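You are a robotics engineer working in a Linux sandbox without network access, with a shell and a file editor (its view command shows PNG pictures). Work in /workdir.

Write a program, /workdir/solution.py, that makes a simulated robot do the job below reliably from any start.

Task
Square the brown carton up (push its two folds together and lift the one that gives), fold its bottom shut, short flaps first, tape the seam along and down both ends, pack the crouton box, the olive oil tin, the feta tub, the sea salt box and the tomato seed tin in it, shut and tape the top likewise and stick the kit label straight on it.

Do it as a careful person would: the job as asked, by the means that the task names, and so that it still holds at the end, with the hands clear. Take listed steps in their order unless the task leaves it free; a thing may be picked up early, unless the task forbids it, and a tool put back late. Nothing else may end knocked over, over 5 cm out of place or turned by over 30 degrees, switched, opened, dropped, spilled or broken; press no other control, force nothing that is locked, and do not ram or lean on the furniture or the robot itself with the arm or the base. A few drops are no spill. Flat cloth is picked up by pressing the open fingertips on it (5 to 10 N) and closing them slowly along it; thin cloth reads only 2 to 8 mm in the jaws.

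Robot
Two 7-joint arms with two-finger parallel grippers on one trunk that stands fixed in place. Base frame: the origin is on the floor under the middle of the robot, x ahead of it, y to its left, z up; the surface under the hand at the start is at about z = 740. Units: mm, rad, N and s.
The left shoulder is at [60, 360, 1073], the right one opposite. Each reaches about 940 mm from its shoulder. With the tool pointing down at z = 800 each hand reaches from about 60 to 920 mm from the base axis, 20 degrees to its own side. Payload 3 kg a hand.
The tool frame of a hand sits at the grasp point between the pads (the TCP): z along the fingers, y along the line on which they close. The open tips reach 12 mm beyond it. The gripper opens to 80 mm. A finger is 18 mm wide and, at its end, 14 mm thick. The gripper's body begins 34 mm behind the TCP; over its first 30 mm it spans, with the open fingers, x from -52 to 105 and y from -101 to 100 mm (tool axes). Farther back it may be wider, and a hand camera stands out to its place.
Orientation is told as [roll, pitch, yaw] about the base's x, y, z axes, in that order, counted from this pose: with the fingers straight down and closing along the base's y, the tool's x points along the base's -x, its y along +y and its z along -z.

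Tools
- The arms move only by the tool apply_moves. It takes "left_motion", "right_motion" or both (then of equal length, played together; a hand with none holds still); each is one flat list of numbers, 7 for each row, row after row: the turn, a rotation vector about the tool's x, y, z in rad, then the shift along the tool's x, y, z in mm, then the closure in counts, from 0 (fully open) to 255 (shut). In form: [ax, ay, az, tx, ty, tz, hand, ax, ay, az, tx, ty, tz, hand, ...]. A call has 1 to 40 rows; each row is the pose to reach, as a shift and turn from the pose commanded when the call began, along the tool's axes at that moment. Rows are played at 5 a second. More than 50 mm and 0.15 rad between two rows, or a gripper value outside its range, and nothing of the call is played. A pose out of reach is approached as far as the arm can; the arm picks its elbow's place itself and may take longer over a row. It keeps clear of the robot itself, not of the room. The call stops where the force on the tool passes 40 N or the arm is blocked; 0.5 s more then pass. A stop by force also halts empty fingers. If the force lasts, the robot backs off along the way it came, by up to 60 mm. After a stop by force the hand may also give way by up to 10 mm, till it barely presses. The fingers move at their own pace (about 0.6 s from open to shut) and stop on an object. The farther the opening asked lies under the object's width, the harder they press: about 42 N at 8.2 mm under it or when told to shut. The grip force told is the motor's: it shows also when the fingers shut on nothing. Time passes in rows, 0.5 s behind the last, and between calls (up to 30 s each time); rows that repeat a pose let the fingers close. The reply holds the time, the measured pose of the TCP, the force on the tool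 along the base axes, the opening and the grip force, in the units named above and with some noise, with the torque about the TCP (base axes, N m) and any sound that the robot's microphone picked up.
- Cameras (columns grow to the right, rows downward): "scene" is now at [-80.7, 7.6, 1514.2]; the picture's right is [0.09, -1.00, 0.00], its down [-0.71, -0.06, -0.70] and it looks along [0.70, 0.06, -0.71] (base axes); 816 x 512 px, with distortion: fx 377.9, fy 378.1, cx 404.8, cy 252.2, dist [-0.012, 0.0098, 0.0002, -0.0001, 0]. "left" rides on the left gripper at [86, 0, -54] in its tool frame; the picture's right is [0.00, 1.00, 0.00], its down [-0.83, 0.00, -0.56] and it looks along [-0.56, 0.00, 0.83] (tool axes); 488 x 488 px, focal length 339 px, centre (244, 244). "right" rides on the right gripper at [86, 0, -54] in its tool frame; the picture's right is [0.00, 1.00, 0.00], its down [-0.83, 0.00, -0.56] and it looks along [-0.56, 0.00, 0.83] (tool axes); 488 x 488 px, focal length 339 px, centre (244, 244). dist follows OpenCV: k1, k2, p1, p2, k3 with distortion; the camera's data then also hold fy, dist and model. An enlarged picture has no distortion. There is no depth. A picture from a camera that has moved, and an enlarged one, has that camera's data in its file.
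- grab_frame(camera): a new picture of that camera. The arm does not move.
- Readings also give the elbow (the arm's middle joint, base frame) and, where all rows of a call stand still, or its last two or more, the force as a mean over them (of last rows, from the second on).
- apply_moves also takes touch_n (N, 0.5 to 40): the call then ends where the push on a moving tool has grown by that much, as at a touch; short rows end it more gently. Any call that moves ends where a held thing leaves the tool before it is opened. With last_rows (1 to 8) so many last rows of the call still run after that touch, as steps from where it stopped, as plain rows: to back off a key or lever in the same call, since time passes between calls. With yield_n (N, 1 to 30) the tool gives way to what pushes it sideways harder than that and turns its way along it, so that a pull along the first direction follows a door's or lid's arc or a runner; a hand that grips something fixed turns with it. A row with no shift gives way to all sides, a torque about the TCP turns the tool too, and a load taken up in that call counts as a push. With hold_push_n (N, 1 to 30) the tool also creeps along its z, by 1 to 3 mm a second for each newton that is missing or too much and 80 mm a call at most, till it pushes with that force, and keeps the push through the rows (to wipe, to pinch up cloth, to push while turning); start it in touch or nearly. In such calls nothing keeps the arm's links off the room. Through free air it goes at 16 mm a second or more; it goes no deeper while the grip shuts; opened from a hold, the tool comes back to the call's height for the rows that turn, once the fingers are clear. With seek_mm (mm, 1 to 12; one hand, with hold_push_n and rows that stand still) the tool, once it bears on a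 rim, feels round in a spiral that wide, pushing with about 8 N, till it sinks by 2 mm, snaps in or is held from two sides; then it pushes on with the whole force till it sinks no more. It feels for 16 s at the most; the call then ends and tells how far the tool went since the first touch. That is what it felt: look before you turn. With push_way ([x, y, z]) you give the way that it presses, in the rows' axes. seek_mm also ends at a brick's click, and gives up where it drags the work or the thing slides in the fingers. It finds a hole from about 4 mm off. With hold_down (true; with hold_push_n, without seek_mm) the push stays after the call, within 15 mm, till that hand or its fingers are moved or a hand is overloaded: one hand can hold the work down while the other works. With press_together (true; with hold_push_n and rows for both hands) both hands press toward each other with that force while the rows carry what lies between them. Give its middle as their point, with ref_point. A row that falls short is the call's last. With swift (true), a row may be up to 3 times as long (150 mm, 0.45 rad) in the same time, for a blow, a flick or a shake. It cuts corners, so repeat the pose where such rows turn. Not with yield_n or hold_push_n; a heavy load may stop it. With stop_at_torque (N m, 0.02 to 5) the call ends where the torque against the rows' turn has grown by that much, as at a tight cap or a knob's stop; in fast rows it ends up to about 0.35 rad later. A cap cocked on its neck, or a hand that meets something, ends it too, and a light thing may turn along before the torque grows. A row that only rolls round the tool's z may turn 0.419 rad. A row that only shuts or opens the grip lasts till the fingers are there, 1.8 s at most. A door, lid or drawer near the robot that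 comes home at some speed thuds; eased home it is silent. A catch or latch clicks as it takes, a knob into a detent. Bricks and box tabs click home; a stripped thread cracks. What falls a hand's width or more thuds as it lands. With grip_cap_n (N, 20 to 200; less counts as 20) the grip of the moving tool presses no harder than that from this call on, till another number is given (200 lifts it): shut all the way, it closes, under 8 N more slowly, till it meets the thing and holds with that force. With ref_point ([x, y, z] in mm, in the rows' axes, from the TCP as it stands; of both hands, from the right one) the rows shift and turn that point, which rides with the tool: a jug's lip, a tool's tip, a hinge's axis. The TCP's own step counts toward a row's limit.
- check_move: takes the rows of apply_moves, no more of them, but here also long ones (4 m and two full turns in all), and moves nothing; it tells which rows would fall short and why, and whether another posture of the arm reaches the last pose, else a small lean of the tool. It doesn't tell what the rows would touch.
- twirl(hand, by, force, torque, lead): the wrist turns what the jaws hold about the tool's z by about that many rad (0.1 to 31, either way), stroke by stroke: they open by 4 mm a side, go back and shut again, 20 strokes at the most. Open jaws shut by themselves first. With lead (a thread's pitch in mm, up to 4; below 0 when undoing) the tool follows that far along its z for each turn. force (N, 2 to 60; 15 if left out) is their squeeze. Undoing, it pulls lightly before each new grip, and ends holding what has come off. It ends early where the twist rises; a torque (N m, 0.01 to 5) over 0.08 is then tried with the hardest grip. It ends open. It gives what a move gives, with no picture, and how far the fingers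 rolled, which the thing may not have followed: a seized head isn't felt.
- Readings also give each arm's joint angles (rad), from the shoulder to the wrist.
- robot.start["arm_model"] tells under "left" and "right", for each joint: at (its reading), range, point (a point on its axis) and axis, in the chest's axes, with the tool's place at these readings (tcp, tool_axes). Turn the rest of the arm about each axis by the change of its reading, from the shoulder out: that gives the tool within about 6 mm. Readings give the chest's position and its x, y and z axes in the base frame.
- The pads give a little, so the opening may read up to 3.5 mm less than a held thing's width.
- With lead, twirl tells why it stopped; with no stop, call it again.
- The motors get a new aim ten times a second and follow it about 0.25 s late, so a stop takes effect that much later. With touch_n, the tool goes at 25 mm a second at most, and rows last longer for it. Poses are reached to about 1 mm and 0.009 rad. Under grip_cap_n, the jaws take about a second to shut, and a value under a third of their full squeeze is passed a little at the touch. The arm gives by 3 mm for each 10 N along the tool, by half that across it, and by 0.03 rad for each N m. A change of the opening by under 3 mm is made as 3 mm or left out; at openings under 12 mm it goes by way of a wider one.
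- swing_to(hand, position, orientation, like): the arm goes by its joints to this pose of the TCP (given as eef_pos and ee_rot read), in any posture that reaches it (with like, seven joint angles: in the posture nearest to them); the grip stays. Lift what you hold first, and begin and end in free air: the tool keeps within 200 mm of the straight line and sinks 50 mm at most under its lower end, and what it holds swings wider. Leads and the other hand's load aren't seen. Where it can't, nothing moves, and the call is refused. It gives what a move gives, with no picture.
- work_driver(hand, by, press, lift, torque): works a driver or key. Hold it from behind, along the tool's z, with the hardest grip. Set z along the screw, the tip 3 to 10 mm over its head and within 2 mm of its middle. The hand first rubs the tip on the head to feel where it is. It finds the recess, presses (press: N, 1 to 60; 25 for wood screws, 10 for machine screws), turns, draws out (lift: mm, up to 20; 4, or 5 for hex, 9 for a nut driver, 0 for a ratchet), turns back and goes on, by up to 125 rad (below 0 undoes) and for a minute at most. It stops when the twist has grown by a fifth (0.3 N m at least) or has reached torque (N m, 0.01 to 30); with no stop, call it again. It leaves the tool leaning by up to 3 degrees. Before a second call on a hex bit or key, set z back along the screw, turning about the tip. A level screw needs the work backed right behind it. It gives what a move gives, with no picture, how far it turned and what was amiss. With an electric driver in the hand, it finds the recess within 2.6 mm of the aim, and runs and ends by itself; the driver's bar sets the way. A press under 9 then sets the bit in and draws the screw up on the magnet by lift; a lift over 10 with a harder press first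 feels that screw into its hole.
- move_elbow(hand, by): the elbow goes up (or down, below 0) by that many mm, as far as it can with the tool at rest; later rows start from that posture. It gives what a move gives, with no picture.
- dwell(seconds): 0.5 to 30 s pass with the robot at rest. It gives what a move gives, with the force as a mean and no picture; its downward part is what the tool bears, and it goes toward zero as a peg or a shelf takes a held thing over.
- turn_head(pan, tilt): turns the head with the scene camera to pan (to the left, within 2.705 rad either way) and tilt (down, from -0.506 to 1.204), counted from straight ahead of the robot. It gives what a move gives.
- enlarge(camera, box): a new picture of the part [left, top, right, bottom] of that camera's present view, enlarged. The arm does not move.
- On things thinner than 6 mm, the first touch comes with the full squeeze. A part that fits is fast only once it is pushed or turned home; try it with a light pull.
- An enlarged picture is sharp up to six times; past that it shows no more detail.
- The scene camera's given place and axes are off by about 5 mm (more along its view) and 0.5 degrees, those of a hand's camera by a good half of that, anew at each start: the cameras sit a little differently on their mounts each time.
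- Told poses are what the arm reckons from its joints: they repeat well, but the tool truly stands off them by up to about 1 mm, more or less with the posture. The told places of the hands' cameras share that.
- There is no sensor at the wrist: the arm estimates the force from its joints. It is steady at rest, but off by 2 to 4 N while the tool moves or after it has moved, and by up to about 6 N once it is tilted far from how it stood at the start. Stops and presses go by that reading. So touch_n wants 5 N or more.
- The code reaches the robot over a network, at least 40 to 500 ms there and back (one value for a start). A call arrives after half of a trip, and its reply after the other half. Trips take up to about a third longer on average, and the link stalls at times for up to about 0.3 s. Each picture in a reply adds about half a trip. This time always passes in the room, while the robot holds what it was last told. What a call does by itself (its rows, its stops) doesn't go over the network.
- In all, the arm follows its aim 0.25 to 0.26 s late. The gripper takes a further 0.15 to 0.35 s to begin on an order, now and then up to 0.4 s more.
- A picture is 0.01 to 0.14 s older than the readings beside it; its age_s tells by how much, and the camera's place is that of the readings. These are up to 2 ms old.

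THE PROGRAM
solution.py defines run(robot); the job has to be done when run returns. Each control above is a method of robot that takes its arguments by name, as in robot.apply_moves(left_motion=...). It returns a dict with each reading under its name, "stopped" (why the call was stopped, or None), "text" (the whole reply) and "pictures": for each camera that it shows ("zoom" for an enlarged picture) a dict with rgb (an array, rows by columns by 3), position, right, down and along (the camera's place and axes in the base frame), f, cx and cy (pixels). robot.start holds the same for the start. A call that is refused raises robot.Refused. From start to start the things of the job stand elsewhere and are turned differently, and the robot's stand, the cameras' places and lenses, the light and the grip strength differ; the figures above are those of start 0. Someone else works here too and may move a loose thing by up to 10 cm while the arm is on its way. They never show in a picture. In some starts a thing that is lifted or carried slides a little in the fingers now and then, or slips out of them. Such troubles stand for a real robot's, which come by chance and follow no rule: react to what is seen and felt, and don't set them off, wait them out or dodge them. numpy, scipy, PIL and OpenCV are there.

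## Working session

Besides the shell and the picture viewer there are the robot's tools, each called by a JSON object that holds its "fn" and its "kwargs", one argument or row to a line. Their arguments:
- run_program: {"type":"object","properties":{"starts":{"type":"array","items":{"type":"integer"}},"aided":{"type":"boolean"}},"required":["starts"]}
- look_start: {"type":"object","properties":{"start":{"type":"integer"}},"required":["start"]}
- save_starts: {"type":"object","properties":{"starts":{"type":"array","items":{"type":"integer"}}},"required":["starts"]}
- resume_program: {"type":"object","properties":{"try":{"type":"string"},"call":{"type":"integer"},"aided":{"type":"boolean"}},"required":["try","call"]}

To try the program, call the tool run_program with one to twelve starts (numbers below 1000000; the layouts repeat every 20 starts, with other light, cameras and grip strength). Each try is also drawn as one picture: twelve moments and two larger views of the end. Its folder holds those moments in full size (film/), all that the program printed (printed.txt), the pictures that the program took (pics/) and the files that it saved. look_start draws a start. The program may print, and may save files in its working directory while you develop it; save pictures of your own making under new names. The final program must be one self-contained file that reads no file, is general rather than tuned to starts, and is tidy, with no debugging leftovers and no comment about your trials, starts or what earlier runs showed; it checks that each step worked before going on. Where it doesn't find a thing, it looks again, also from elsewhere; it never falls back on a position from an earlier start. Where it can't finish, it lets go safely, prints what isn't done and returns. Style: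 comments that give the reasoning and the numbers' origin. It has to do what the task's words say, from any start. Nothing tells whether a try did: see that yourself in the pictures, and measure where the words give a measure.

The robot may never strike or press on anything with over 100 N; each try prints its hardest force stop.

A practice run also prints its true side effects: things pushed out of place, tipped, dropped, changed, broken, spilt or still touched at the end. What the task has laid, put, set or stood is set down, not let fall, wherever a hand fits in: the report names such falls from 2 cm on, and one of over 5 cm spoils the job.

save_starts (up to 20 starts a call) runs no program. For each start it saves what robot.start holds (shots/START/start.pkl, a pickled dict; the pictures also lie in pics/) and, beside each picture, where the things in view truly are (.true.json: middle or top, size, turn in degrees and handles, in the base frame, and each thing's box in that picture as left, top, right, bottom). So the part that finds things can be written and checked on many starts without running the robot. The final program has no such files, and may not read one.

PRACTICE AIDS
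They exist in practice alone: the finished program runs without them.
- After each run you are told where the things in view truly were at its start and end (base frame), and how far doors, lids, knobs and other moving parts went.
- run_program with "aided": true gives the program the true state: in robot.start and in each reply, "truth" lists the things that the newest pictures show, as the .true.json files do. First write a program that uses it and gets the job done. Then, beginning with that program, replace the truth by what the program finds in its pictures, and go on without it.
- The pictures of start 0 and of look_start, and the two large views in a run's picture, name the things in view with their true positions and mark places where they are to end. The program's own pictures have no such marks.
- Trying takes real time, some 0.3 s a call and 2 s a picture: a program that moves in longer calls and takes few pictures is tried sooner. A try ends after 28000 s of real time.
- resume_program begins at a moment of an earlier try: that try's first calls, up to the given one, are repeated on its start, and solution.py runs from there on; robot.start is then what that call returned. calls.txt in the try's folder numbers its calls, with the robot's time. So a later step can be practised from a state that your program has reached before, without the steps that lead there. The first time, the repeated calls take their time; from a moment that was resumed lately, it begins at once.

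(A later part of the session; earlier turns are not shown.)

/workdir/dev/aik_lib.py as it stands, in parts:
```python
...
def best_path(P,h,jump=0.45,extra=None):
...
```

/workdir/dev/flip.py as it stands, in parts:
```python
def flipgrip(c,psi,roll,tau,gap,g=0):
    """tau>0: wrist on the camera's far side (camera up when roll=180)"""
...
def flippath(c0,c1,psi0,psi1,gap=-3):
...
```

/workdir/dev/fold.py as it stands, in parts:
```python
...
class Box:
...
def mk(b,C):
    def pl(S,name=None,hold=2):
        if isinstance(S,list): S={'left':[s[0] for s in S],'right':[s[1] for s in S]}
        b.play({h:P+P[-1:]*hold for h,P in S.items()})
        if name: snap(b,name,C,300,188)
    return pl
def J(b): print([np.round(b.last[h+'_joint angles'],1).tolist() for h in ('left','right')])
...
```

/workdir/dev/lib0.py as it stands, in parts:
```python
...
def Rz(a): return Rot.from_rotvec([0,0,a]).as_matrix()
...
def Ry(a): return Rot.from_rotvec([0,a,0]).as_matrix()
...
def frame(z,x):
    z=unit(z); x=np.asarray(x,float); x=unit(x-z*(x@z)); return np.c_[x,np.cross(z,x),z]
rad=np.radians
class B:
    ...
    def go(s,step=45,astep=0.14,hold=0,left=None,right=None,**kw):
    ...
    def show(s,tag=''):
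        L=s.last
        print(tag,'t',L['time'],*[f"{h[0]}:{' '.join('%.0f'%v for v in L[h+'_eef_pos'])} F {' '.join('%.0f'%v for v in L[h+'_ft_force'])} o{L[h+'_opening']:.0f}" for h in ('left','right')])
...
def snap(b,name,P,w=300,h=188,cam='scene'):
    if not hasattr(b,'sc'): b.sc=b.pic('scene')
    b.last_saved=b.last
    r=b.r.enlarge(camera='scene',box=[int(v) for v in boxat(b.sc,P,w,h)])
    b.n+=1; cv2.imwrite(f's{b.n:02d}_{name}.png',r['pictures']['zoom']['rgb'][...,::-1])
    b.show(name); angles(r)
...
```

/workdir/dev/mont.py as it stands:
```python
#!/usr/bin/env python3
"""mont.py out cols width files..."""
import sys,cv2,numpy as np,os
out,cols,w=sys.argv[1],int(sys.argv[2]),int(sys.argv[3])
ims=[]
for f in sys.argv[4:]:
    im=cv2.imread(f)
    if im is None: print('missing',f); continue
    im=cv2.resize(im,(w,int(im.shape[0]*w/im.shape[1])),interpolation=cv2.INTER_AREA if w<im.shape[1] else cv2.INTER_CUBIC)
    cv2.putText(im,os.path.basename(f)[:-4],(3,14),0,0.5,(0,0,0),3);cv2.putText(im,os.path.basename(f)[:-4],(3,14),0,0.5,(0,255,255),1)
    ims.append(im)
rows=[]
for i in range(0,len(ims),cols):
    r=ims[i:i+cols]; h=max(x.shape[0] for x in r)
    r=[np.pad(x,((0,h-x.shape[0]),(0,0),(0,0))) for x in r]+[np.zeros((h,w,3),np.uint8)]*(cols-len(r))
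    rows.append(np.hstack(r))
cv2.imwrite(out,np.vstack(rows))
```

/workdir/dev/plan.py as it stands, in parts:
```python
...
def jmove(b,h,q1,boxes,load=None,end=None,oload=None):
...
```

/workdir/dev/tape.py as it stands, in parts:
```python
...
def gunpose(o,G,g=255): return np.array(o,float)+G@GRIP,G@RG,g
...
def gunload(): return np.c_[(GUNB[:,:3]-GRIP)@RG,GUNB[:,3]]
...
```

```bash
cd /workdir; cat dev/fold.py dev/tape.py dev/flip.py dev/e22.py
```

```text
Z=np.array([0,0,1.])
def gv(op): return int(round(255*(1-op/80)))
class Box:
    def __init__(k,c,psi,z,f=-1): k.Q=Rz(rad(psi)); k.O=np.array([*c,z]); k.f=f
    def W(k,p,R,g): return k.O+k.Q@np.array(p,float),k.Q@R,g
    def endR(k,s,tau=25):
        t=rad(tau); return frame([0,-s*np.cos(t),-np.sin(t)],[0,-s*np.sin(t),np.cos(t)])
    def h8(k,s,a,r,g,roll=0,gap=0,out=0,up=0):
        a=rad(a); R=k.endR(s); f=k.f
        d=np.array([0,-s*np.sin(a),np.cos(a)]); n=np.array([0,s*np.cos(a),np.sin(a)])
        cs=[R@[x,0,7.5] for x in (-4.5,4.5)]
        m=min(v@n for v in cs)
        p=np.array([f*86.75,s*(120+out),up])+d*r+n*(3.5+4.5+gap)-cs[0]+n*(cs[0]@n-m)
        H=np.array([f*85,0,4]); Qr=Ry(-f*rad(roll))
        return k.W(H+Qr@(p-H),Qr@R,g)
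    def push(k,s,al,a,r=60,gap=0,lam=15):
        a=rad(a); la=rad(lam)
        d=np.array([-s*np.sin(a),0,np.cos(a)]); n=np.array([s*np.cos(a),0,np.sin(a)])
        R=frame([-s*np.sin(la),0,-np.cos(la)],[-1,0,0])
        sup=-(R[:,2]@n)*7.5+abs(R[:,0]@n)*4.5+4.5
        return k.W(np.array([s*85,al,4])+d*r+n*(3.5+sup+gap),R,255)
def mk(b,C):
    def pl(S,name=None,hold=2):
        if isinstance(S,list): S={'left':[s[0] for s in S],'right':[s[1] for s in S]}
        b.play({h:P+P[-1:]*hold for h,P in S.items()})
        if name: snap(b,name,C,300,188)
    return pl
def J(b): print([np.round(b.last[h+'_joint angles'],1).tolist() for h in ('left','right')])
def fold(b,k,pl):
    two=lambda *a,**kw:(k.h8(1,*a,**kw),k.h8(-1,*a,**kw))
    G=178
    l,r=two(0,35,G,gap=40)
    b.go(left=(l[0]+130*Z,k.Q@Rz(rad(80))@R0),right=(r[0]+130*Z,k.Q@Rz(rad(-80))@R0))
    b.go(left=(l[0]+100*Z,l[1]),right=(r[0]+100*Z,r[1]))
    pl([(l,r)])
    pl([two(0,35,G,gap=8)]+[two(a,35,G) for a in np.arange(0,26,5)])
    pl([two(25,35,232)]*2)
    pl([two(a,np.interp(a,[25,70,85],[35,19,21]),232) for a in np.arange(30,86,5)])
    pl([two(85,21,255)]*2)
    pl([two(85,21,255,r) for r in np.arange(0,39,3.8)],'r38')
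    H=lambda s,g,roll,**kw:k.h8(s,85,21,g,roll,**kw)
    pl({'left':[H(1,215,38)]*2})
    pl({'left':[H(1,215,34,up=u) for u in (5,12,25,42)]})
    pl({'left':[H(1,255,34,up=42)]*2},'lre')
    pl({'right':[H(-1,215,38)]*2})
    pl({'right':[H(-1,215,34,up=u) for u in (5,12,25)]+[H(-1,190,34,up=25,out=o) for o in (10,25,50)]},'rout')
    pl({'left':[H(1,255,a,up=42) for a in (40,45,50,54)]},'r54')
    al=-64
    A=lambda a,**kw:k.push(-1,al,a,lam=20,**kw)
    p,R=b.cmd['right']; b.go(right=(p+[0,-40,140],R,255))
    b.go(right=(A(53,gap=25)[0]+[0,-60,130],A(53)[1]))
    pl({'right':[A(53,gap=70),A(53,gap=25),A(53,gap=8),A(53,gap=3),A(53,gap=0)]},'take')
    pl({'left':[H(1,185,54,up=42)]*2},'lopen')
    pl({'left':[H(1,185,54,up=42,out=o) for o in (10,25,50)]},'lout')
    pl({'right':[A(a) for a in np.arange(55,91,5)]+[A(90,gap=g) for g in (-2,-4)]},'n90')
    Bf=lambda a,**kw:k.push(1,-al,a,lam=8,**kw)
    p,R=b.cmd['left']; b.go(left=(p+[0,40,140],R,255))
    b.go(left=(Bf(0,gap=25)[0]+[0,80,130],Bf(0)[1]))
    b.go(left=(Bf(0,gap=25)[0]+[0,0,70],Bf(0)[1]))
    pl({'left':[Bf(0,gap=25),Bf(0,gap=6)]+[Bf(a) for a in np.arange(0,41,5)]},'f40')
    pl({'left':[Bf(a) for a in np.arange(45,91,5)]+[Bf(90,gap=-3)]},'f90'); J(b)
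    pl([(Bf(a),A(a)) for a in np.arange(88,29,-5)]+[(Bf(30,gap=60),A(30,gap=60))],'rest')
BETA=25
GRIP=np.array([-176,34.8,5.])
RG=Ry(-rad(BETA))@R0@Rz(np.pi)
def gunpose(o,G,g=255): return np.array(o,float)+G@GRIP,G@RG,g
def gunat(k,al,h,an,x=0):
    an=rad(an); a=np.array([0,np.sin(an),-np.cos(an)]); kk=np.array([-1.,0,0]); G=np.c_[a,np.cross(kk,a),kk]
    return gunpose(k.O+k.Q@[x,al,7.5+h],k.Q@G)
def holdpose(k,al,h,x=0,g=0,yaw=-90):
    return k.W([x,al,7.5+12+h],Rz(rad(yaw))@R0,g)
GUNB=np.array([[0,0,0,35],[-105,60,0,62],[-50,25,0,45],[-220,35,0,25],[-275,35,0,25]],float)
def gunload(): return np.c_[(GUNB[:,:3]-GRIP)@RG,GUNB[:,3]]
def heard(b): return ' '.join(l[7:] for l in b.last['text'].split('\n') if l.startswith('heard'))
def roller(b,k):
    p,R=b.pose('right'); return k.Q.T@(p-(R@RG.T)@GRIP-k.O)-[0,0,7.5]
def leanhold(k,al,h,lean=50,g=60):
    R=Rx(-rad(lean))@Rz(rad(-90))@R0
    sup=abs(R[2,2])*7.5+abs(R[2,0])*4.5+4.5
    return k.W([0,al,7.5+sup+h],R,g)
def flipgrip(c,psi,roll,tau,gap,g=0):
    """tau>0: wrist on the camera's far side (camera up when roll=180)"""
    Q=Rz(rad(psi))@Ry(rad(roll)); out=[]; t=rad(tau)
    for s in (1,-1):
        R=frame([0,-s*np.cos(t),np.sin(t)],[0,-s*np.sin(t),-np.cos(t)])
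        side=np.sign(tau)
        cen=np.array([0,s*(123.5+4.5+gap),-4.5*(side+t)*1.0])
        p=cen-R@[side*4.5,0,7.5]
        out.append((np.array(c)+Q@p,Q@R,g))
    return out
def flippath(c0,c1,psi0,psi1,gap=-3):
    S=[]
    for z in np.linspace(0,1,5): S.append(flipgrip([*c0,850+110*z],psi0,0,-45+10*z,gap))
    for u in np.linspace(0,1,25)[1:]:
        c=np.array(c0)+(np.array(c1)-c0)*u
        S.append(flipgrip([*c,960],psi0+(psi1-psi0)*u,180*u,np.interp(u,[0,.5,1],[-35,0,30]),gap))
    for z in (930,900,870,845,832,826,823,821,819): S.append(flipgrip([*c1,z],psi1,180,30,gap))
    return S
def run(robot):
    b=B(robot); b.g={'left':255,'right':255}
    k=Box((471,-50),28,922.5); pl=mk(b,[471,-50,930])
    boxes=[(np.array([471,-50,870.]),k.Q,np.array([90,125,125])),(np.array([790,-110,870.]),np.eye(3),np.array([100,215,140]))]
    G0=Rz(rad(-11)); O=np.array([444,-428,769.])+G0@[141.5,-48.7,0]
    p,R,_=gunpose(O,G0)
    b.go(left=(b.cmd['left'][0]+[0,200,100],None),right=(b.cmd['right'][0]+[0,-100,100],None,100))
    m,Q=best_path([(p+[0,0,z],R) for z in (100,70,40,0)],'right',extra=lambda C,r:np.where(C[:,3:5,1].mean(1)<-400,99,-9)); print(m,np.round(Q[0],1))
    jmove(b,'right',Q[0],boxes,end=(p+[0,0,100],R))
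    b.go(right=(p-R[:,2]*40,R,100)); b.go(right=(p,R,110),step=10,hold=2)
    b.go(right=(None,None,255),hold=3); snap(b,'grip',O+[-120,30,0],150,94)
    b.go(right=(p+[0,0,30],),step=8); b.go(right=(p+[30,0,120],),hold=2); J(b)
    P=[gunat(k,-200,-40,20),gunat(k,-136,-50,20),gunat(k,-136,12,20)]+[gunat(k,al,12,an) for al,an in ((-100,15),(-50,10),(0,0),(50,-10),(100,-20),(124,-35),(130,-45))]+[gunat(k,136,h,-55) for h in (0,-30,-60)]
    m,Q=best_path([x[:2] for x in P],'right',jump=0.6); print(m,np.round(Q[[0,3,-1]],1))
    jmove(b,'right',Q[0],boxes,gunload(),end=P[0][:2]); J(b)
    b.go(left=holdpose(k,80,130)); b.go(left=holdpose(k,80,55))
    pl({'left':[holdpose(k,80,h) for h in (45,35,25,18,12,8,4,0,-2,-4)]},'held'); J(b)
    b.go(right=gunat(k,-170,-50,20),hold=2); snap(b,'pre',[500,-120,930],300,188)
```

```bash
cd /workdir; cat dev/e13.py dev/e14.py dev/e25.py dev/e26.py dev/e27.py dev/e28.py; ls runs | tail -3; ls runs/049_start4; tail -3 runs/049_start4/calls.txt
```

```text
def tip(c,R,r=4):
    "TCP that puts the centre of the inner tip corner at c"
    return np.array(c,float)-R@np.array([-(9-r),0,12-r])
def run(robot):
    b=B(robot)
    X=419
    C=[X,-80,850]
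    def hand(side,phi,y,z,up):
        zz=np.array([0,-side*np.sin(phi),-np.cos(phi)])
        R=frame(zz,[0,side,0])
        inw=np.array([0,-side*np.cos(phi),np.sin(phi)])
        return np.array([X,y,z])-zz*(12-up)-inw*9,R,255
    L=lambda y,z,phi=10:hand(1,rad(phi),y,z,2); Rt=lambda y,z,phi=-12:hand(-1,rad(phi),y,z,9)
    yl,yr=125,-285
    b.go(left=L(yl+12,850),right=Rt(yr-12,850))
    b.go(left=L(yl+8,756),right=Rt(yr-8,761))
    b.go(left=L(yl+8,746),right=Rt(yr-8,751),step=3,hold=1)
    b.go(left=L(yl-2,746),right=Rt(yr+2,751),step=3,hold=1)
    def state(th,tau=None,By=-115):
        tau=max(0,min(th-55,np.interp(th,[55,90,120,135],[16,35,45,45]))) if tau is None else tau
        t,u=rad(th),rad(tau); Bz=745
        sq=np.interp(th,[2,8,14,25,60,90],[2,4,3,0,-2,-3])
        A=np.array([By+240*np.cos(u),Bz+1+240*np.sin(u)]); Cc=np.array([By-170*np.cos(t-u),Bz+170*np.sin(t-u)])
        d=unit(A-Cc); A=A-d*sq; Cc=Cc+d*sq
        lp=np.interp(th-tau,[55,80,90],[10,35,55]); rp=np.interp(th,[0,50,90,135],[-12,-20,0,50])
        return L(A[0],A[1],lp),Rt(Cc[0],Cc[1],rp)
    def pl(S,name=None):
        S+=S[-1:]*2
        b.play({'left':[s[0] for s in S],'right':[s[1] for s in S]})
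        if name: snap(b,name,C,360,226)
    pl([state(t) for t in np.r_[np.linspace(2,30,12),np.linspace(34,126,24)]],'126')
    def grip(c,Rb,gap,lean=(55,50)):
        out=[]
        for side,ph in zip((1,-1),lean):
            ph=rad(ph); R=frame([0,-side*np.sin(ph),-np.cos(ph)],[0,side*np.cos(ph),-np.sin(ph)])
            p=tip([0,side*(88.5+4+gap),side*8],R)
            out.append((np.array(c)+Rb@p,Rb@R,255))
        return out
    c=np.array([X,-30,915.]); I=np.eye(3)
    print(b.cmd['left'][0],b.cmd['right'][0],[g[0] for g in grip(c,I,8)])
    pl([grip(c,I,8)]); b.show()
    for gap in (2,0,-2,-4): pl([grip(c,I,gap)]); b.show(f'gap{gap}')
    G=-4
    pl([grip(c+[0,-50*k,90*k],I,G,(55+15*k,50+30*k)) for k in np.linspace(0,1,8)],'lift')
    c2=c+[0,-50,90]; ln=(70,80)
    pl([grip(c2,Ry(rad(a)),G,ln) for a in np.linspace(0,90,16)],'turned')
    Rb=Rz(rad(20))@Ry(rad(90))
    pl([grip(c2+[0,0,-100*k],Rz(rad(20*k))@Ry(rad(90)),G,ln) for k in np.linspace(0,1,6)]+[grip([X,-80,z],Rb,G,ln) for z in (892,885,882,880,878,877)],'down')
    pl([grip([X,-80,877],Rb,g,ln) for g in np.linspace(0,85,15)],'rel')
    pl([grip([X,-80,1100],Rb,160,ln)],'up')
def run(robot):
    b=B(robot); Z=np.array([0,0,1.])
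    C=[419,-80,900]
    def pl(S,name=None,hold=2):
        S=S+S[-1:]*hold
        b.play({'left':[s[0] for s in S],'right':[s[1] for s in S]})
        if name: snap(b,name,C,360,226)
    pL=np.array([466,34,991.]); pR=np.array([372,-191,991.]); R=Rz(rad(-10))@R0
    b.go(left=(pL+[0,60,90],R,0),right=(pR+[0,-60,90],R,0))
    b.go(left=(pL+[0,0,50],R,100),right=(pR+[0,0,50],R,100))
    b.go(left=(pL,),right=(pR,),step=20,hold=1)
    b.go(left=(None,None,255),right=(None,None,255),hold=3); snap(b,'grip',C,360,226)
    def two(psi,z,g,sk=0):
        Q=Rz(rad(psi)); u=Rz(rad(psi+sk))@[0,121.75,0]; c=np.array([419,-80,z])
        return (c+u,Q@R0,g),(c-u,Q@R0,g)
    pl([two(-10,1000,255,-13)]+[two(-10+40*k,1000,255,-13*(1-k)) for k in np.linspace(0,1,10)]+[two(30,995,255),two(30,991,255)],'sq')
    pl([two(30,991,120)]*3+[two(30,1045,120)],'open')
    Q=Rz(rad(30)); O=np.array([419,-80,876+46.5])
    def push(a,r=60,gap=0,lam=45):
        out=[]; a=rad(a); la=rad(lam)
        for s in (1,-1):
            d=np.array([0,-s*np.sin(a),np.cos(a)]); n=np.array([0,s*np.cos(a),np.sin(a)])
            z=np.array([0,-s*np.sin(la),-np.cos(la)]); R=frame(z,[-1,0,0])
            sup=-(z@n)*12+abs(R[:,1]@n)*12
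            p=np.array([26,s*120,0])+d*r+n*(3.5+sup+gap)
            out.append((O+Q@p,Q@R,255))
        return out
    l,r=push(0,gap=30); pl([((l[0]+70*Z,)+l[1:],(r[0]+70*Z,)+r[1:]),(l,r)],'pre')
    pl([push(0,gap=10)]+[push(a) for a in np.arange(0,31,5)],'30')
    pl([push(a) for a in np.arange(35,61,5)],'60')
    pl([push(a) for a in np.arange(65,91,5)],'90')
    pl([push(a) for a in np.arange(85,9,-5)],'back')
    b.last=robot.dwell(seconds=10); snap(b,'wait',C,360,226)
def run(robot):
    b=B(robot); b.g={'left':60,'right':255}
    k=Box((470,-51),28,922.5); C=[500,-100,930]
    def st(tag,P,**kw):
        b.play({'right':P+P[-1:]},**kw); print(tag,*np.round(roller(b,k)[1:]),'F',*np.round(k.Q.T@b.F('right')-F0,1)[1:],'o',b.last['right_opening'],heard(b))
    F0=np.array([1,-2.3,-4]); an=5
    b.go(right=gunat(k,-165,30,an)); b.go(right=gunat(k,-160,-45,an))
    st('in',[gunat(k,al,-45,an) for al in (-145,-140,-136,-133)])
    for al in (-131,-129,-127,-125):
        st('p%d'%al,[gunat(k,al,-45,an)])
        if heard(b): break
    a0=al+1
    for h in (-30,-15,-5): st('h%d'%h,[gunat(k,a0,h-d,an) for d in (10,5,0)])
    for t in (20,45,70,90):
        w=np.array([-np.cos(rad(t)),np.sin(rad(t))])
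        st('c%d'%t,[gunat(k,-123.5+12*w[0]+(a0+135.5)*(-w[0]),-3+12*w[1]-2.5*w[1],an)])
    st('top',[gunat(k,al,6.5,an) for al in np.arange(-120,-89,6)])
    st('off',[gunat(k,-90,70,an)]); snap(b,'end',C,160,100)
def run(robot):
    b=B(robot); b.g={'left':60,'right':255}
    k=Box((469.5,-51),28,922.5); C=[450,0,930]
    def st(tag,P,**kw):
        b.play({'right':P+P[-1:]},**kw); print(tag,*np.round(roller(b,k)[1:]),'F',*np.round(k.Q.T@b.F('right')-F0,1)[1:],'o',b.last['right_opening'],heard(b))
    F0=np.array([1,-2.3,-4]); X=8
    g=lambda al,h,an:gunat(k,al,h,an,X)
    st('dn',[g(-85,h,5) for h in (40,20,12,9,6.5)])
    st('top',[g(al,6.5,5) for al in np.arange(-80,-19,10)])
    b.go(left=leanhold(k,105,40),step=6); b.go(left=leanhold(k,260,160)); b.go(left=leanhold(k,400,200)); angles(b.last,'left gone')
    st('top',[g(al,6.5,5) for al in np.arange(-10,111,10)]); snap(b,'end',C,160,100)
    st('edge',[g(al,7,5) for al in (115,120,125)]); 
    st('over',[g(al,8,5) for al in (135,145,155,165)]); snap(b,'over',C,160,100)
    for an in (12,20,28,35):
        st('an%d'%an,[g(165,8,an)])
        if 'snap' in heard(b): break
    else:
        for h in (3,-2,-7):
            st('h%d'%h,[g(165,h,an)])
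            if 'snap' in heard(b): break
    st('off',[g(175,50,20)]); snap(b,'end',C,160,100); J(b)
def run(robot):
    b=B(robot); b.g={'left':200,'right':255}
    k=Box((469,-52),28,922.5); C=[420,50,920]
    def st(tag,P,**kw):
        b.play({'right':P+P[-1:]},**kw); print(tag,*np.round(roller(b,k)[1:]),'F',*np.round(k.Q.T@b.F('right')-F0,1)[1:],'o',b.last['right_opening'],heard(b))
    X=4; an=-58; F0=0; sag=np.zeros(3)
    g=lambda al,h,an:gunat(k,al-0.8-sag[1],h-3.5-sag[2],an,X)
    angles(b.last); b.show('start')
    st('up',[g(112,30,an)]); F0=k.Q.T@b.F('right'); sag=roller(b,k)-[X,111.2,26.5]; print(sag)
    b.go(left=holdpose(k,-50,12,45,200),hold=2); b.show('pre'); b.play({'left':[holdpose(k,-50,h,45,200) for h in (6,2,0,-2,-4,-6,-8,-9,-9,-9)]}); b.show('held')
    st('top',[g(112,15,an),g(112,10,an),g(112,7,an),g(118,7,an)])
    st('cor',[g(123.5+15*np.sin(rad(t)),15*np.cos(rad(t)),an) for t in (0,30,60,90)]+[g(138.5,-12,an)])
    for al in (135,133,131.5): st('in',[g(al,-12,an)])
    for h in (-25,-40,-52): st('h%d'%h,[g(131.5,h+8,an),g(131.5,h+4,an),g(131.5,h,an)])
    angles(b.last)
    for an in (-52,-47,-43,-39,-35):
        st('an%d'%an,[g(131.5,-52,an)])
        if 'snap' in heard(b): break
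    st('off',[g(150,-50,an),g(175,-30,an),g(175,40,an)])
    boxes=[(np.array([469,-52,835.]),k.Q,np.array([90,125,95])),(np.array([790,-110,870.]),np.eye(3),np.array([100,215,140]))]
    b.go(left=(b.cmd['left'][0]+[0,0,120],))
    jmove(b,'left',np.array([-0.218,-0.354,0.016,2.436,0.009,1.061,-0.204]),boxes,oload=gunload())
    b.go(right=gunat(k,150,60,-10)); b.go(right=gunat(k,-200,60,5))
    snap(b,'end',[420,50,880],130,82)
def run(robot):
    b=B(robot); b.g={'left':200,'right':255}
    k=Box((473,-60),31,922.5); C=[420,50,880]
    boxes=[(np.array([469,-52,835.]),k.Q,np.array([90,125,95])),(np.array([790,-110,870.]),np.eye(3),np.array([100,215,140]))]
    b.go(left=(b.cmd['left'][0]+[0,0,120],))
    jmove(b,'left',np.array([-0.218,-0.354,0.016,2.436,0.009,1.061,-0.204]),boxes,oload=gunload())
    b.go(right=gunat(k,150,60,-10)); b.go(right=gunat(k,-200,60,5))
    snap(b,'end',C,130,82)
    p,R=campose(k.O+k.Q@[0,330,120],k.O+k.Q@[0,120,-40],[0,0,-1]); 
    q,m=cands(p,R,'left'); q=q[(m-0.1*np.abs(q-jq(b,'left')).max(1)).argmax()]; jmove(b,'left',q,boxes,end=(p,R),oload=gunload()); b.pic('left','s02_left')
047_start4
048_start4
049_start4
calls.txt
film
film.png
pics
printed.txt
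s01_end.png
solution.py
146 235.5 s apply_moves
147 235.5 s grab_frame
148 235.7 s enlarge
```

View /workdir/start0/pics/000_scene.png

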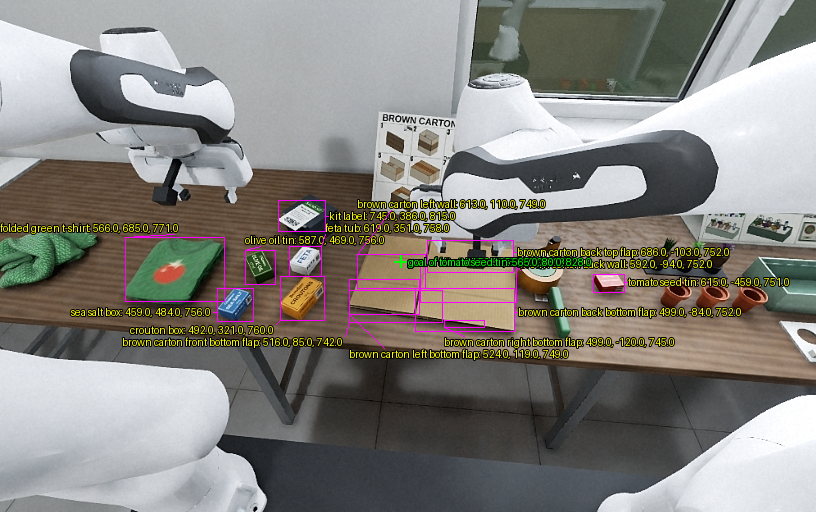

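```bash
cd /workdir; cat > dev/e29.py <<'E'
def run(robot):
    b=B(robot); b.g={'left':200,'right':255}
    k=Box((470,-53),29,922.5); C=[470,-53,900]
    boxes=[(np.array([470,-53,835.]),k.Q,np.array([90,125,95])),(np.array([790,-110,870.]),np.eye(3),np.array([100,215,140]))]
    G0=Rz(rad(2)); O=np.array([448,-406,769.])+G0@[141.5,-48.7,0]
    p,R,_=gunpose(O,G0)
    m,Q=best_path([(p+[0,0,z],R) for z in (100,70,40,0)],'right',extra=lambda C,r:np.where(C[:,3:5,1].mean(1)<-400,99,-9)); print(m,np.round(Q[0],1))
    jmove(b,'right',Q[0],boxes,gunload(),end=(p+[0,0,100],R))
    b.go(right=(p+[0,0,20],R),hold=1); b.show()
    b.go(right=(p+[0,0,0],R),step=3,hold=2); b.show()
    b.go(right=(None,None,110),hold=3); b.go(right=(p-R[:,2]*60,)); b.go(right=(p+[0,0,150],)); 
    S=flippath([470,-53],[490,-50],29,10,-3)
    pre=flipgrip([470,-53,850],29,0,-45,40)
    for i,h in enumerate(('left','right')):
        m,Q=best_path([pre[i][:2]]+[s[i][:2] for s in S],h,jump=0.6); print(h,m,np.round(Q[[0,-1]],1))
        jmove(b,h,Q[0],boxes,end=pre[i][:2]); b.go(**{h:(None,None,0)},hold=2)
    pl=mk(b,C)
    snap(b,'pre',C,300,188); J(b)
    pl([flipgrip([470,-53,850],29,0,-45,g) for g in (20,10,5,2,0,-2,-3)],'grip')
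    pl(S[:5],'lift'); pl(S[5:17],'half'); J(b); pl(S[17:29],'over'); J(b); pl(S[29:],'down')
    pl([flipgrip([490,-50,819],10,180,30,g) for g in (0,5,20,50)],'rel')
E
cat dev/lib0.py dev/aik_lib.py dev/plan.py dev/fold.py dev/tape.py dev/flip.py dev/e29.py > solution.py
```

```text
(no output)
```

{"fn": "resume_program", "kwargs": {
  "try": "runs/049_start4",
  "call": 148,
  "aided": true
}}

```text
start 4: the program ran to its end; ended at 290 s after 33 calls; force stops 1, the hardest at 40 N; side effects: none; picture: runs/050_start4/film.png
truly, at the start (base frame, mm): crouton box middle [308.0, 208.0, 760.0], turned 171.0 degrees; brown carton inside top [374.0, 5.0, 828.0], turned -90.0 degrees; olive oil tin middle [323.0, 390.0, 756.0], turned 52.0 degrees; feta tub middle [449.0, 220.0, 758.0], turned -157.0 degrees; sea salt box middle [461.0, 337.0, 756.0], turned -136.0 degrees; tomato seed tin middle [303.0, -574.0, 751.0], turned -4.0 degrees; kit label middle [554.0, 250.0, 815.0], turned -90.0 degrees; leaflet middle [793.0, -110.0, 873.0], turned -90.0 degrees; brown carton back top flap middle [513.0, -165.0, 752.0], turned to 0.0 degrees (shut 90.0, open 0.0); label feeder middle [580.0, 250.0, 777.0], turned -90.0 degrees; brown carton back wall middle [419.0, -165.0, 752.0], turned to 178.0 degrees (shut 90.0, open 0.0); brown carton front top flap middle [513.0, 5.0, 742.0], turned to 0.0 degrees (shut 90.0, open 0.0); brown carton left top flap middle [509.0, 40.0, 749.0], turned to 0.0 degrees (shut 90.0, open 0.0); brown carton left wall middle [419.0, 40.0, 749.0], turned to 2.0 degrees (shut 90.0, open 0.0); green tape gun middle [448.0, -406.0, 769.0], turned 2.0 degrees; brown carton back bottom flap middle [325.0, -165.0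, 752.0], turned to 0.0 degrees (shut 90.0, open 0.0)
truly, at the end (base frame, mm): brown carton middle [399.0, -65.0, 915.0], turned -80.0 degrees; crouton box middle [307.0, 209.0, 760.0], turned 171.0 degrees; brown carton inside top [443.0, -58.0, 829.0], turned -80.0 degrees; olive oil tin middle [323.0, 390.0, 756.0], turned 52.0 degrees; feta tub middle [449.0, 220.0, 758.0], turned -157.0 degrees; sea salt box middle [461.0, 337.0, 756.0], turned -136.0 degrees; tomato seed tin middle [303.0, -574.0, 751.0], turned -4.0 degrees; kit label middle [554.0, 250.0, 815.0], turned -90.0 degrees; brown carton left wall middle [378.0, 55.0, 828.0], turned to 89.9 degrees (shut 90.0, open 0.0); brown carton right wall middle [419.0, -185.0, 828.0], turned to 89.9 degrees (shut 90.0, open 0.0); brown carton left bottom flap middle [432.0, 20.0, 829.0], turned to 89.9 degrees (shut 90.0, open 0.0); brown carton right bottom flap middle [458.0, -135.0, 829.0], turned to 89.9 degrees (shut 90.0, open 0.0); label feeder middle [580.0, 250.0, 777.0], turned -90.0 degrees; green tape gun middle [448.0, -403.0, 769.0], turned 2.0 degrees; brown carton left top flap middle [289.0, 40.0, 828.0], turned to 0.0 degrees (shut 90.0, open 0.0); brown carton back bottom flap middle [448.0, -57.0, 785.0], turned to 90.2 degrees (shut 90.0, open 0.0)
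truly, parts that move: brown carton back top flap turns from 90 (shut) to 0 (open) degrees: 0 at the start, 0 to 1.4 on the way, 1.2 at the end; brown carton back wall turns from 90 (shut) to 0 (open) degrees: 178 at the start, 90.1 to 178 on the way, 90.1 at the end; brown carton front top flap turns from 90 (shut) to 0 (open) degrees: 0 at the start, 0 to 0.9 on the way, 0.3 at the end; brown carton left top flap turns from 90 (shut) to 0 (open) degrees: 0 at the start, 0 to 0 on the way, 0 at the end; brown carton left wall turns from 90 (shut) to 0 (open) degrees: 2 at the start, 2 to 89.9 on the way, 89.9 at the end; brown carton back bottom flap turns from 90 (shut) to 0 (open) degrees: 0 at the start, 0 to 90.3 on the way, 90.2 at the end; brown carton left bottom flap turns from 90 (shut) to 0 (open) degrees: 90 at the start, 89.9 to 90 on the way, 89.9 at the end; brown carton front bottom flap turns from 90 (shut) to 0 (open) degrees: 90.3 at the start, 90.2 to 90.3 on the way, 90.2 at the end
0.3716515869075547 [-1.8  0.2  1.4  2.7 -2.5 -0.1 -1.2]
jmove right 3 t 7.7 0.6:0.06 1.4:0.02 2.3:0.07
 t 244.7 l:482 445 1075 F 1 -2 0 o17 r:415 -422 793 F 1 1 -2 o22
 t 247.1 l:482 446 1075 F 1 -2 0 o17 r:414 -422 774 F -0 0 -2 o22
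left 0.3615679559281314 [[-0.3  0.1  0.9  2.7  2.5  0.4 -2.8]
 [ 2.3 -1.  -1.9  2.4  1.8  0.1  0. ]]
jmove left 3 t 7.8 0.8:0.00 1.5:0.01 2.3:0.01 2.8:0.04
right 0.46305339253335875 [[ 0.6  0.5 -0.6  2.1  1.   1.3 -2.6]
 [ 1.3  1.3 -1.3  2.3  2.   2.1  0.5]]
jmove right 3 t 9.9 0.8:0.05 1.6:0.05 2.4:0.01 3.2:0.04 3.8:0.06
pre t 273.5 l:385 101 861 F -0 -2 2 o80 r:555 -207 860 F 1 -3 -0 o80
     C 394 -94 876 y-61 t90; bbf=90; bw=90; fbf=90; lbf=90; lw=90; rbf=90; rw=90
[[-0.2, 0.1, 0.9, 2.7, 2.4, 0.4, -2.8], [0.5, 0.5, -0.5, 2.1, 1.0, 1.3, -2.6]]
grip t 276.1 l:403 68 860 F -7 6 2 o80 r:538 -174 861 F 4 -11 -0 o80
     C 395 -95 876 y-61 t90; bbf=90; bw=90; fbf=90; lbf=90; lw=90; rbf=90; rw=90
lift t 278.2 l:405 64 968 F -3 -2 2 o80 r:535 -170 968 F 0 -3 -2 o80
     C 395 -96 876 y-61 t90; bbf=90; bw=90; fbf=90; lbf=90; lw=90; rbf=90; rw=90
STOP stopped in row 10 (left hand): the force on the tool passed its limit at 40 N (the reading
half t 280.9 l:431 78 971 F -3 -0 5 o79 r:532 -178 962 F 0 -5 -3 o80
     C 390 -104 877 y-61 t90; bbf=90; bw=90; fbf=90; lbf=90; lw=90; rbf=90; rw=90
[[-0.2, 0.0, 0.5, 2.7, 2.1, 1.3, -1.7], [0.4, 0.6, -0.5, 1.9, 1.2, 2.0, -1.5]]
over t 285.2 l:466 85 963 F -4 9 0 o80 r:514 -184 968 F 1 -12 -3 o80
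     C 351 -74 1023 y-80 t146; bbf=90; bw=90; fbf=90; lbf=90; lw=90; rbf=90; rw=90
[[-0.1, -0.1, 0.6, 2.6, 1.7, 0.9, 0.7], [0.6, 0.2, -0.6, 2.3, 1.2, 1.3, 0.7]]
down t 288.1 l:466 85 823 F -4 7 2 o80 r:514 -184 826 F 3 -15 -1 o80
     C 390 -67 919 y-80 t176; bbf=90; bw=90; fbf=90; lbf=90; lw=90; rbf=90; rw=90
rel t 290.0 l:456 133 824 F -3 -3 1 o80 r:522 -232 826 F 1 -1 -0 o80
     C 399 -65 915 y-80 t180; bbf=90; lbf=90; lw=90; rbf=90; rw=90
```

```bash
cd /workdir; python dev/mont.py /tmp/m.png 3 1500 runs/050_start4/s0*.png; grep -n "" runs/050_start4/calls.txt | tail -34 | tr '\n' ';'
```

```text
148:148 235.7 s enlarge;149:149 238.0 s swing_to;150:150 240.6 s swing_to;151:151 243.4 s swing_to;152:152 244.7 s apply_moves;153:153 247.1 s apply_moves;154:154 249.6 s apply_moves;155:155 250.6 s apply_moves;156:156 252.2 s apply_moves;157:157 254.1 s swing_to;158:158 255.9 s swing_to;159:159 257.8 s swing_to;160:160 260.0 s swing_to;161:161 262.0 s apply_moves;162:162 264.1 s swing_to;163:163 266.0 s swing_to;164:164 268.2 s swing_to;165:165 270.3 s swing_to;166:166 271.9 s swing_to;167:167 273.5 s apply_moves;168:168 273.6 s grab_frame;169:169 273.7 s enlarge;170:170 276.1 s apply_moves;171:171 276.2 s enlarge;172:172 278.2 s apply_moves;173:173 278.3 s enlarge;174:174 280.9 s apply_moves;175:175 280.9 s enlarge;176:176 285.2 s apply_moves;177:177 285.2 s enlarge;178:178 288.1 s apply_moves;179:179 288.1 s enlarge;180:180 290.0 s apply_moves;181:181 290.1 s enlarge;
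```

View /tmp/m.png

```text
read_image /tmp/m.png failed: ret.returncode=1, ret.stderr=b'convert: the picture is 4500x2811 pixels; each side may be at most 4096\n'
```

```bash
cd /workdir; python dev/mont.py /tmp/m.png 3 520 runs/050_start4/s0*.png
```

```text
(no output)
```

View /tmp/m.png

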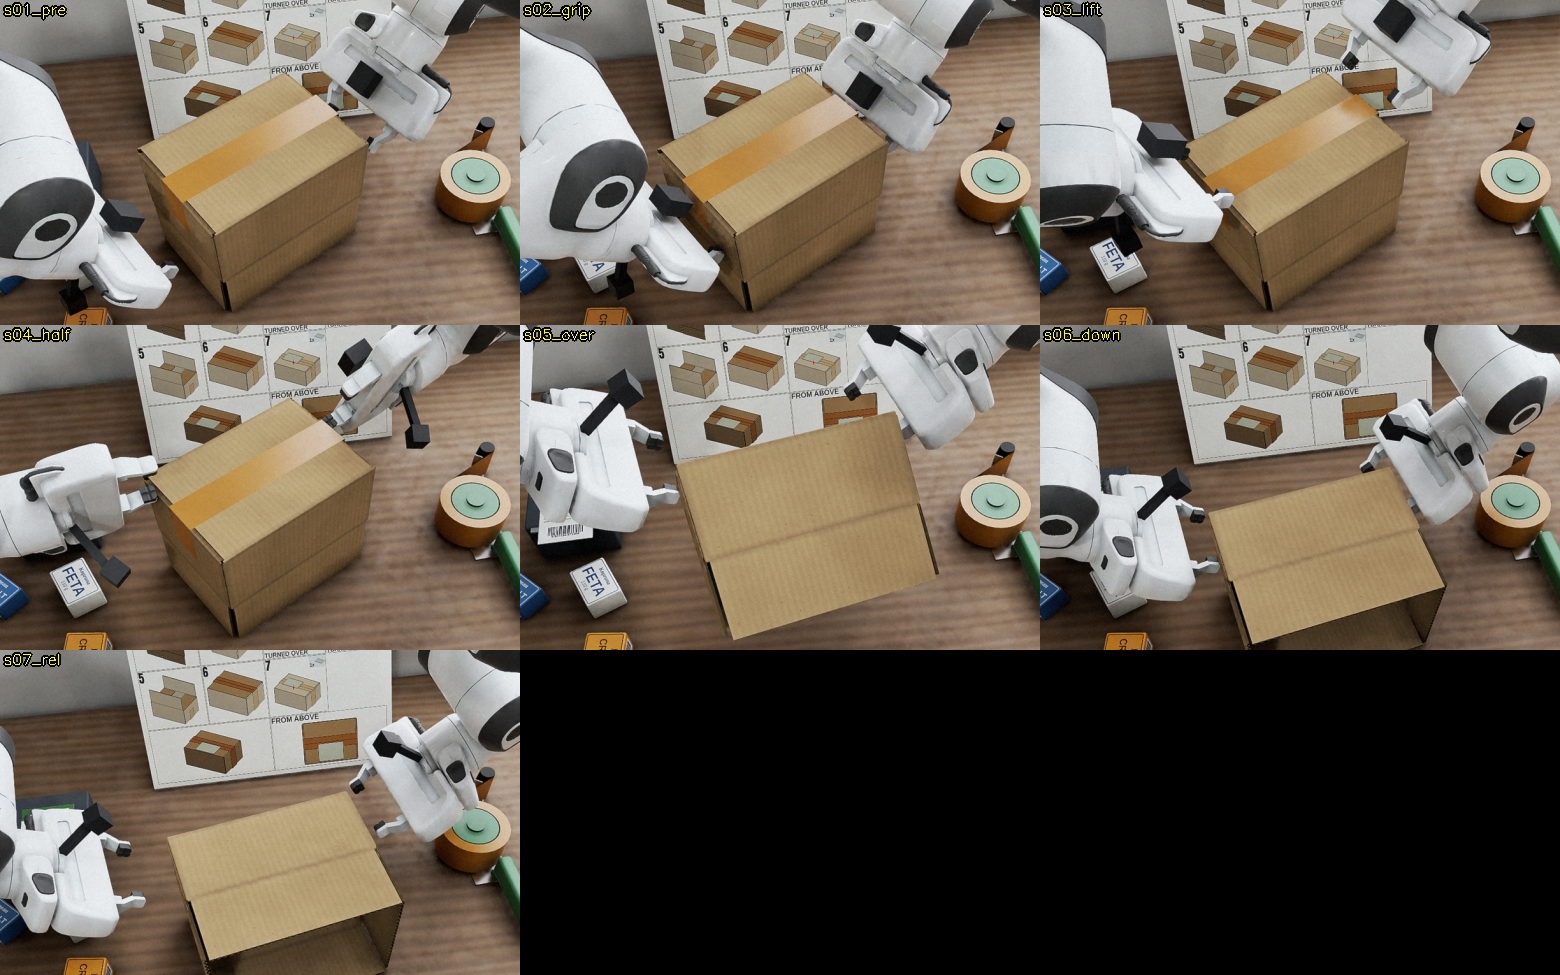

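```bash
cd /workdir; cat > dev/flip.py <<'E'
def flipgrip(c,psi,roll,tau,gap,g=0):
    """tau>0: wrist on the camera's far side (camera up when roll=180)"""
    Q=Rz(rad(psi))@Ry(rad(roll)); out=[]; t=rad(tau)
    for s in (1,-1):
        R=frame([0,-s*np.cos(t),np.sin(t)],[0,-s*np.sin(t),-np.cos(t)])
        side=np.sign(tau)
        cen=np.array([0,s*(123.5+4.5+gap),-4.5*(side+t)*1.0])
        p=cen-R@[side*4.5,0,7.5]
        out.append((np.array(c)+Q@p,Q@R,g))
    return out
def flippath(c0,c1,psi0,psi1,gap=-3,z0=855,t0=-33,t1=27):
    S=[]
    for z in (5,15,40,70,960-z0): S.append(flipgrip([*c0,z0+z],psi0,0,t0,gap))
    for u in np.linspace(0,1,25)[1:]:
        c=np.array(c0)+(np.array(c1)-c0)*u
        S.append(flipgrip([*c,960],psi0+(psi1-psi0)*u,180*u,np.interp(u,[0,.5,1],[t0,0,t1]),gap))
    ze=740+930-z0
    for z in (930,900,870,ze+25,ze+12,ze+6,ze+3,ze+1,ze-1): S.append(flipgrip([*c1,z],psi1,180,t1,gap))
    return S
E
cat > dev/e30.py <<'E'
def run(robot):
    b=B(robot); b.g={'left':0,'right':0}
    C=[470,-53,900]
    S=flippath([470,-53],[490,-50],29,10,-3)
    pl=mk(b,C)
    for g in (30,10,5,2,0,-2,-3): pl([flipgrip([470,-53,855],29,0,-33,g)]); b.show('g%d'%g)
    pl(S[:2],'l15')
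    pl(S[2:5],'lift'); pl(S[5:17],'half'); J(b); pl(S[17:29],'over'); J(b); pl(S[29:],'down')
    pl([flipgrip([490,-50,815],10,180,27,g) for g in (0,5,20,50)],'rel')
E
cat dev/lib0.py dev/aik_lib.py dev/plan.py dev/fold.py dev/tape.py dev/flip.py dev/e30.py > solution.py
```

```text
(no output)
```

{"fn": "resume_program", "kwargs": {
  "try": "runs/050_start4",
  "call": 167,
  "aided": true
}}

```text
start 4: the program ran to its end; ended at 298 s after 20 calls; force stops 1, the hardest at 40 N; side effects: none; picture: runs/051_start4/film.png
truly, at the start (base frame, mm): crouton box middle [308.0, 208.0, 760.0], turned 171.0 degrees; brown carton inside top [374.0, 5.0, 828.0], turned -90.0 degrees; olive oil tin middle [323.0, 390.0, 756.0], turned 52.0 degrees; feta tub middle [449.0, 220.0, 758.0], turned -157.0 degrees; sea salt box middle [461.0, 337.0, 756.0], turned -136.0 degrees; tomato seed tin middle [303.0, -574.0, 751.0], turned -4.0 degrees; kit label middle [554.0, 250.0, 815.0], turned -90.0 degrees; leaflet middle [793.0, -110.0, 873.0], turned -90.0 degrees; brown carton back top flap middle [513.0, -165.0, 752.0], turned to 0.0 degrees (shut 90.0, open 0.0); label feeder middle [580.0, 250.0, 777.0], turned -90.0 degrees; brown carton back wall middle [419.0, -165.0, 752.0], turned to 178.0 degrees (shut 90.0, open 0.0); brown carton front top flap middle [513.0, 5.0, 742.0], turned to 0.0 degrees (shut 90.0, open 0.0); brown carton left top flap middle [509.0, 40.0, 749.0], turned to 0.0 degrees (shut 90.0, open 0.0); brown carton left wall middle [419.0, 40.0, 749.0], turned to 2.0 degrees (shut 90.0, open 0.0); green tape gun middle [448.0, -406.0, 769.0], turned 2.0 degrees; brown carton back bottom flap middle [325.0,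 -165.0, 752.0], turned to 0.0 degrees (shut 90.0, open 0.0)
truly, at the end (base frame, mm): brown carton middle [397.0, -65.0, 915.0], turned -80.0 degrees; crouton box middle [307.0, 209.0, 760.0], turned 171.0 degrees; brown carton inside top [441.0, -57.0, 829.0], turned -80.0 degrees; olive oil tin middle [323.0, 390.0, 756.0], turned 52.0 degrees; feta tub middle [449.0, 220.0, 758.0], turned -157.0 degrees; sea salt box middle [461.0, 337.0, 756.0], turned -136.0 degrees; kit label middle [554.0, 250.0, 815.0], turned -90.0 degrees; brown carton left wall middle [377.0, 55.0, 828.0], turned to 89.9 degrees (shut 90.0, open 0.0); brown carton right wall middle [418.0, -185.0, 828.0], turned to 89.9 degrees (shut 90.0, open 0.0); brown carton left bottom flap middle [430.0, 21.0, 829.0], turned to 89.9 degrees (shut 90.0, open 0.0); brown carton right bottom flap middle [456.0, -135.0, 829.0], turned to 89.9 degrees (shut 90.0, open 0.0); label feeder middle [580.0, 250.0, 777.0], turned -90.0 degrees; green tape gun middle [448.0, -403.0, 769.0], turned 2.0 degrees; brown carton back bottom flap middle [447.0, -56.0, 785.0], turned to 90.2 degrees (shut 90.0, open 0.0); brown carton left top flap middle [288.0, 40.0, 828.0], turned to 0.0 degrees (shut 90.0, open 0.0); brown carton right top flap middle [329.0, -200.0, 829.0], turned to 0.0 degrees (shut 90.0, open 0.0)
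truly, parts that move: brown carton back top flap turns from 90 (shut) to 0 (open) degrees: 0 at the start, 0 to 0 on the way, 0 at the end; brown carton back wall turns from 90 (shut) to 0 (open) degrees: 178 at the start, 90.1 to 178 on the way, 90.1 at the end; brown carton front top flap turns from 90 (shut) to 0 (open) degrees: 0 at the start, 0 to 0.3 on the way, 0.3 at the end; brown carton left top flap turns from 90 (shut) to 0 (open) degrees: 0 at the start, 0 to 0 on the way, 0 at the end; brown carton left wall turns from 90 (shut) to 0 (open) degrees: 2 at the start, 2 to 89.9 on the way, 89.9 at the end; brown carton back bottom flap turns from 90 (shut) to 0 (open) degrees: 0 at the start, 0 to 90.3 on the way, 90.2 at the end; brown carton right bottom flap turns from 90 (shut) to 0 (open) degrees: 90 at the start, 89.9 to 90 on the way, 89.9 at the end; brown carton front bottom flap turns from 90 (shut) to 0 (open) degrees: 90.2 at the start, 90.2 to 90.2 on the way, 90.2 at the end
g30 t 274.9 l:389 93 862 F -1 -2 2 o80 r:551 -199 863 F -0 -1 -3 o80
g10 t 276.1 l:399 76 862 F -3 -3 2 o80 r:541 -182 863 F 1 -2 1 o80
g5 t 277.2 l:401 71 862 F -3 -3 2 o80 r:539 -177 863 F -2 -2 -2 o80
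g2 t 278.4 l:403 69 862 F -3 -1 2 o80 r:538 -175 863 F 1 -3 -1 o80
g0 t 279.6 l:403 68 861 F -4 2 2 o80 r:538 -175 863 F 1 -5 0 o80
g-2 t 280.8 l:404 68 862 F -6 6 1 o80 r:538 -176 863 F 7 -9 -1 o80
g-3 t 282.0 l:403 68 862 F -6 6 1 o80 r:538 -175 864 F 5 -10 -2 o80
l15 t 283.4 l:404 68 876 F -7 8 2 o80 r:537 -175 878 F 5 -12 -1 o80
     C 394 -95 876 y-61 t90; bbf=90; bw=90; fbf=90; lbf=90; lw=90; rbf=90; rw=90
lift t 285.9 l:405 64 967 F -0 -2 1 o80 r:535 -170 968 F -2 -0 -3 o80
     C 395 -96 876 y-61 t90; bbf=90; bw=90; fbf=90; lbf=90; lw=90; rbf=90; rw=90
STOP stopped in row 11 (left hand): the force on the tool passed its limit at 40 N (the reading
half t 288.7 l:431 77 972 F -4 -1 2 o78 r:532 -178 963 F 3 -7 -1 o80
     C 389 -105 877 y-61 t90; bbf=90; bw=90; fbf=90; lbf=90; lw=90; rbf=90; rw=90
[[-0.2, 0.0, 0.5, 2.7, 2.1, 1.3, -1.6], [0.4, 0.6, -0.4, 1.9, 1.2, 2.0, -1.5]]
over t 292.8 l:466 85 963 F -4 7 0 o80 r:514 -185 966 F 1 -11 -0 o80
     C 352 -76 1025 y-79 t147; bbf=90; bw=90; fbf=90; lbf=90; lw=90; rbf=90; rw=90
[[-0.2, -0.0, 0.5, 2.6, 1.7, 0.9, 0.7], [0.6, 0.2, -0.6, 2.3, 1.2, 1.4, 0.7]]
down t 295.7 l:465 86 817 F -5 8 0 o80 r:514 -184 820 F 4 -12 2 o80
     C 395 -67 918 y-80 t179; bbf=90; bw=90; fbf=90; lbf=90; lw=90; rbf=90; rw=90
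rel t 297.7 l:457 133 819 F -3 -4 1 o80 r:522 -231 820 F -1 -1 0 o80
     C 397 -65 915 y-80 t180; bbf=90; lbf=90; lw=90; rbf=90; rw=90
```

```bash
cd /workdir; cat > dev/e30.py <<'E'
def run(robot):
    b=B(robot); b.g={'left':0,'right':0}
    C=[470,-53,900]
    pl=mk(b,C)
    for g,z,t in ((0,855,-33),(60,855,-33),(255,855,-33),(60,880,-33),(60,880,-10)):
        G=lambda dz,gap:flipgrip([470,-53,z+dz],29,0,t,gap,g)
        pl([G(0,15)],hold=3); pl([G(0,x) for x in (5,2,0,-2,-3)]); b.show('g%d'%g)
        pl([G(d,-3) for d in (3,6,10,15)],'l15')
        pl([G(d,-3) for d in (10,6,3,0)]); pl([G(0,5),G(0,15)])
E
cat dev/lib0.py dev/aik_lib.py dev/plan.py dev/fold.py dev/tape.py dev/flip.py dev/e30.py > solution.py
```

```text
(no output)
```

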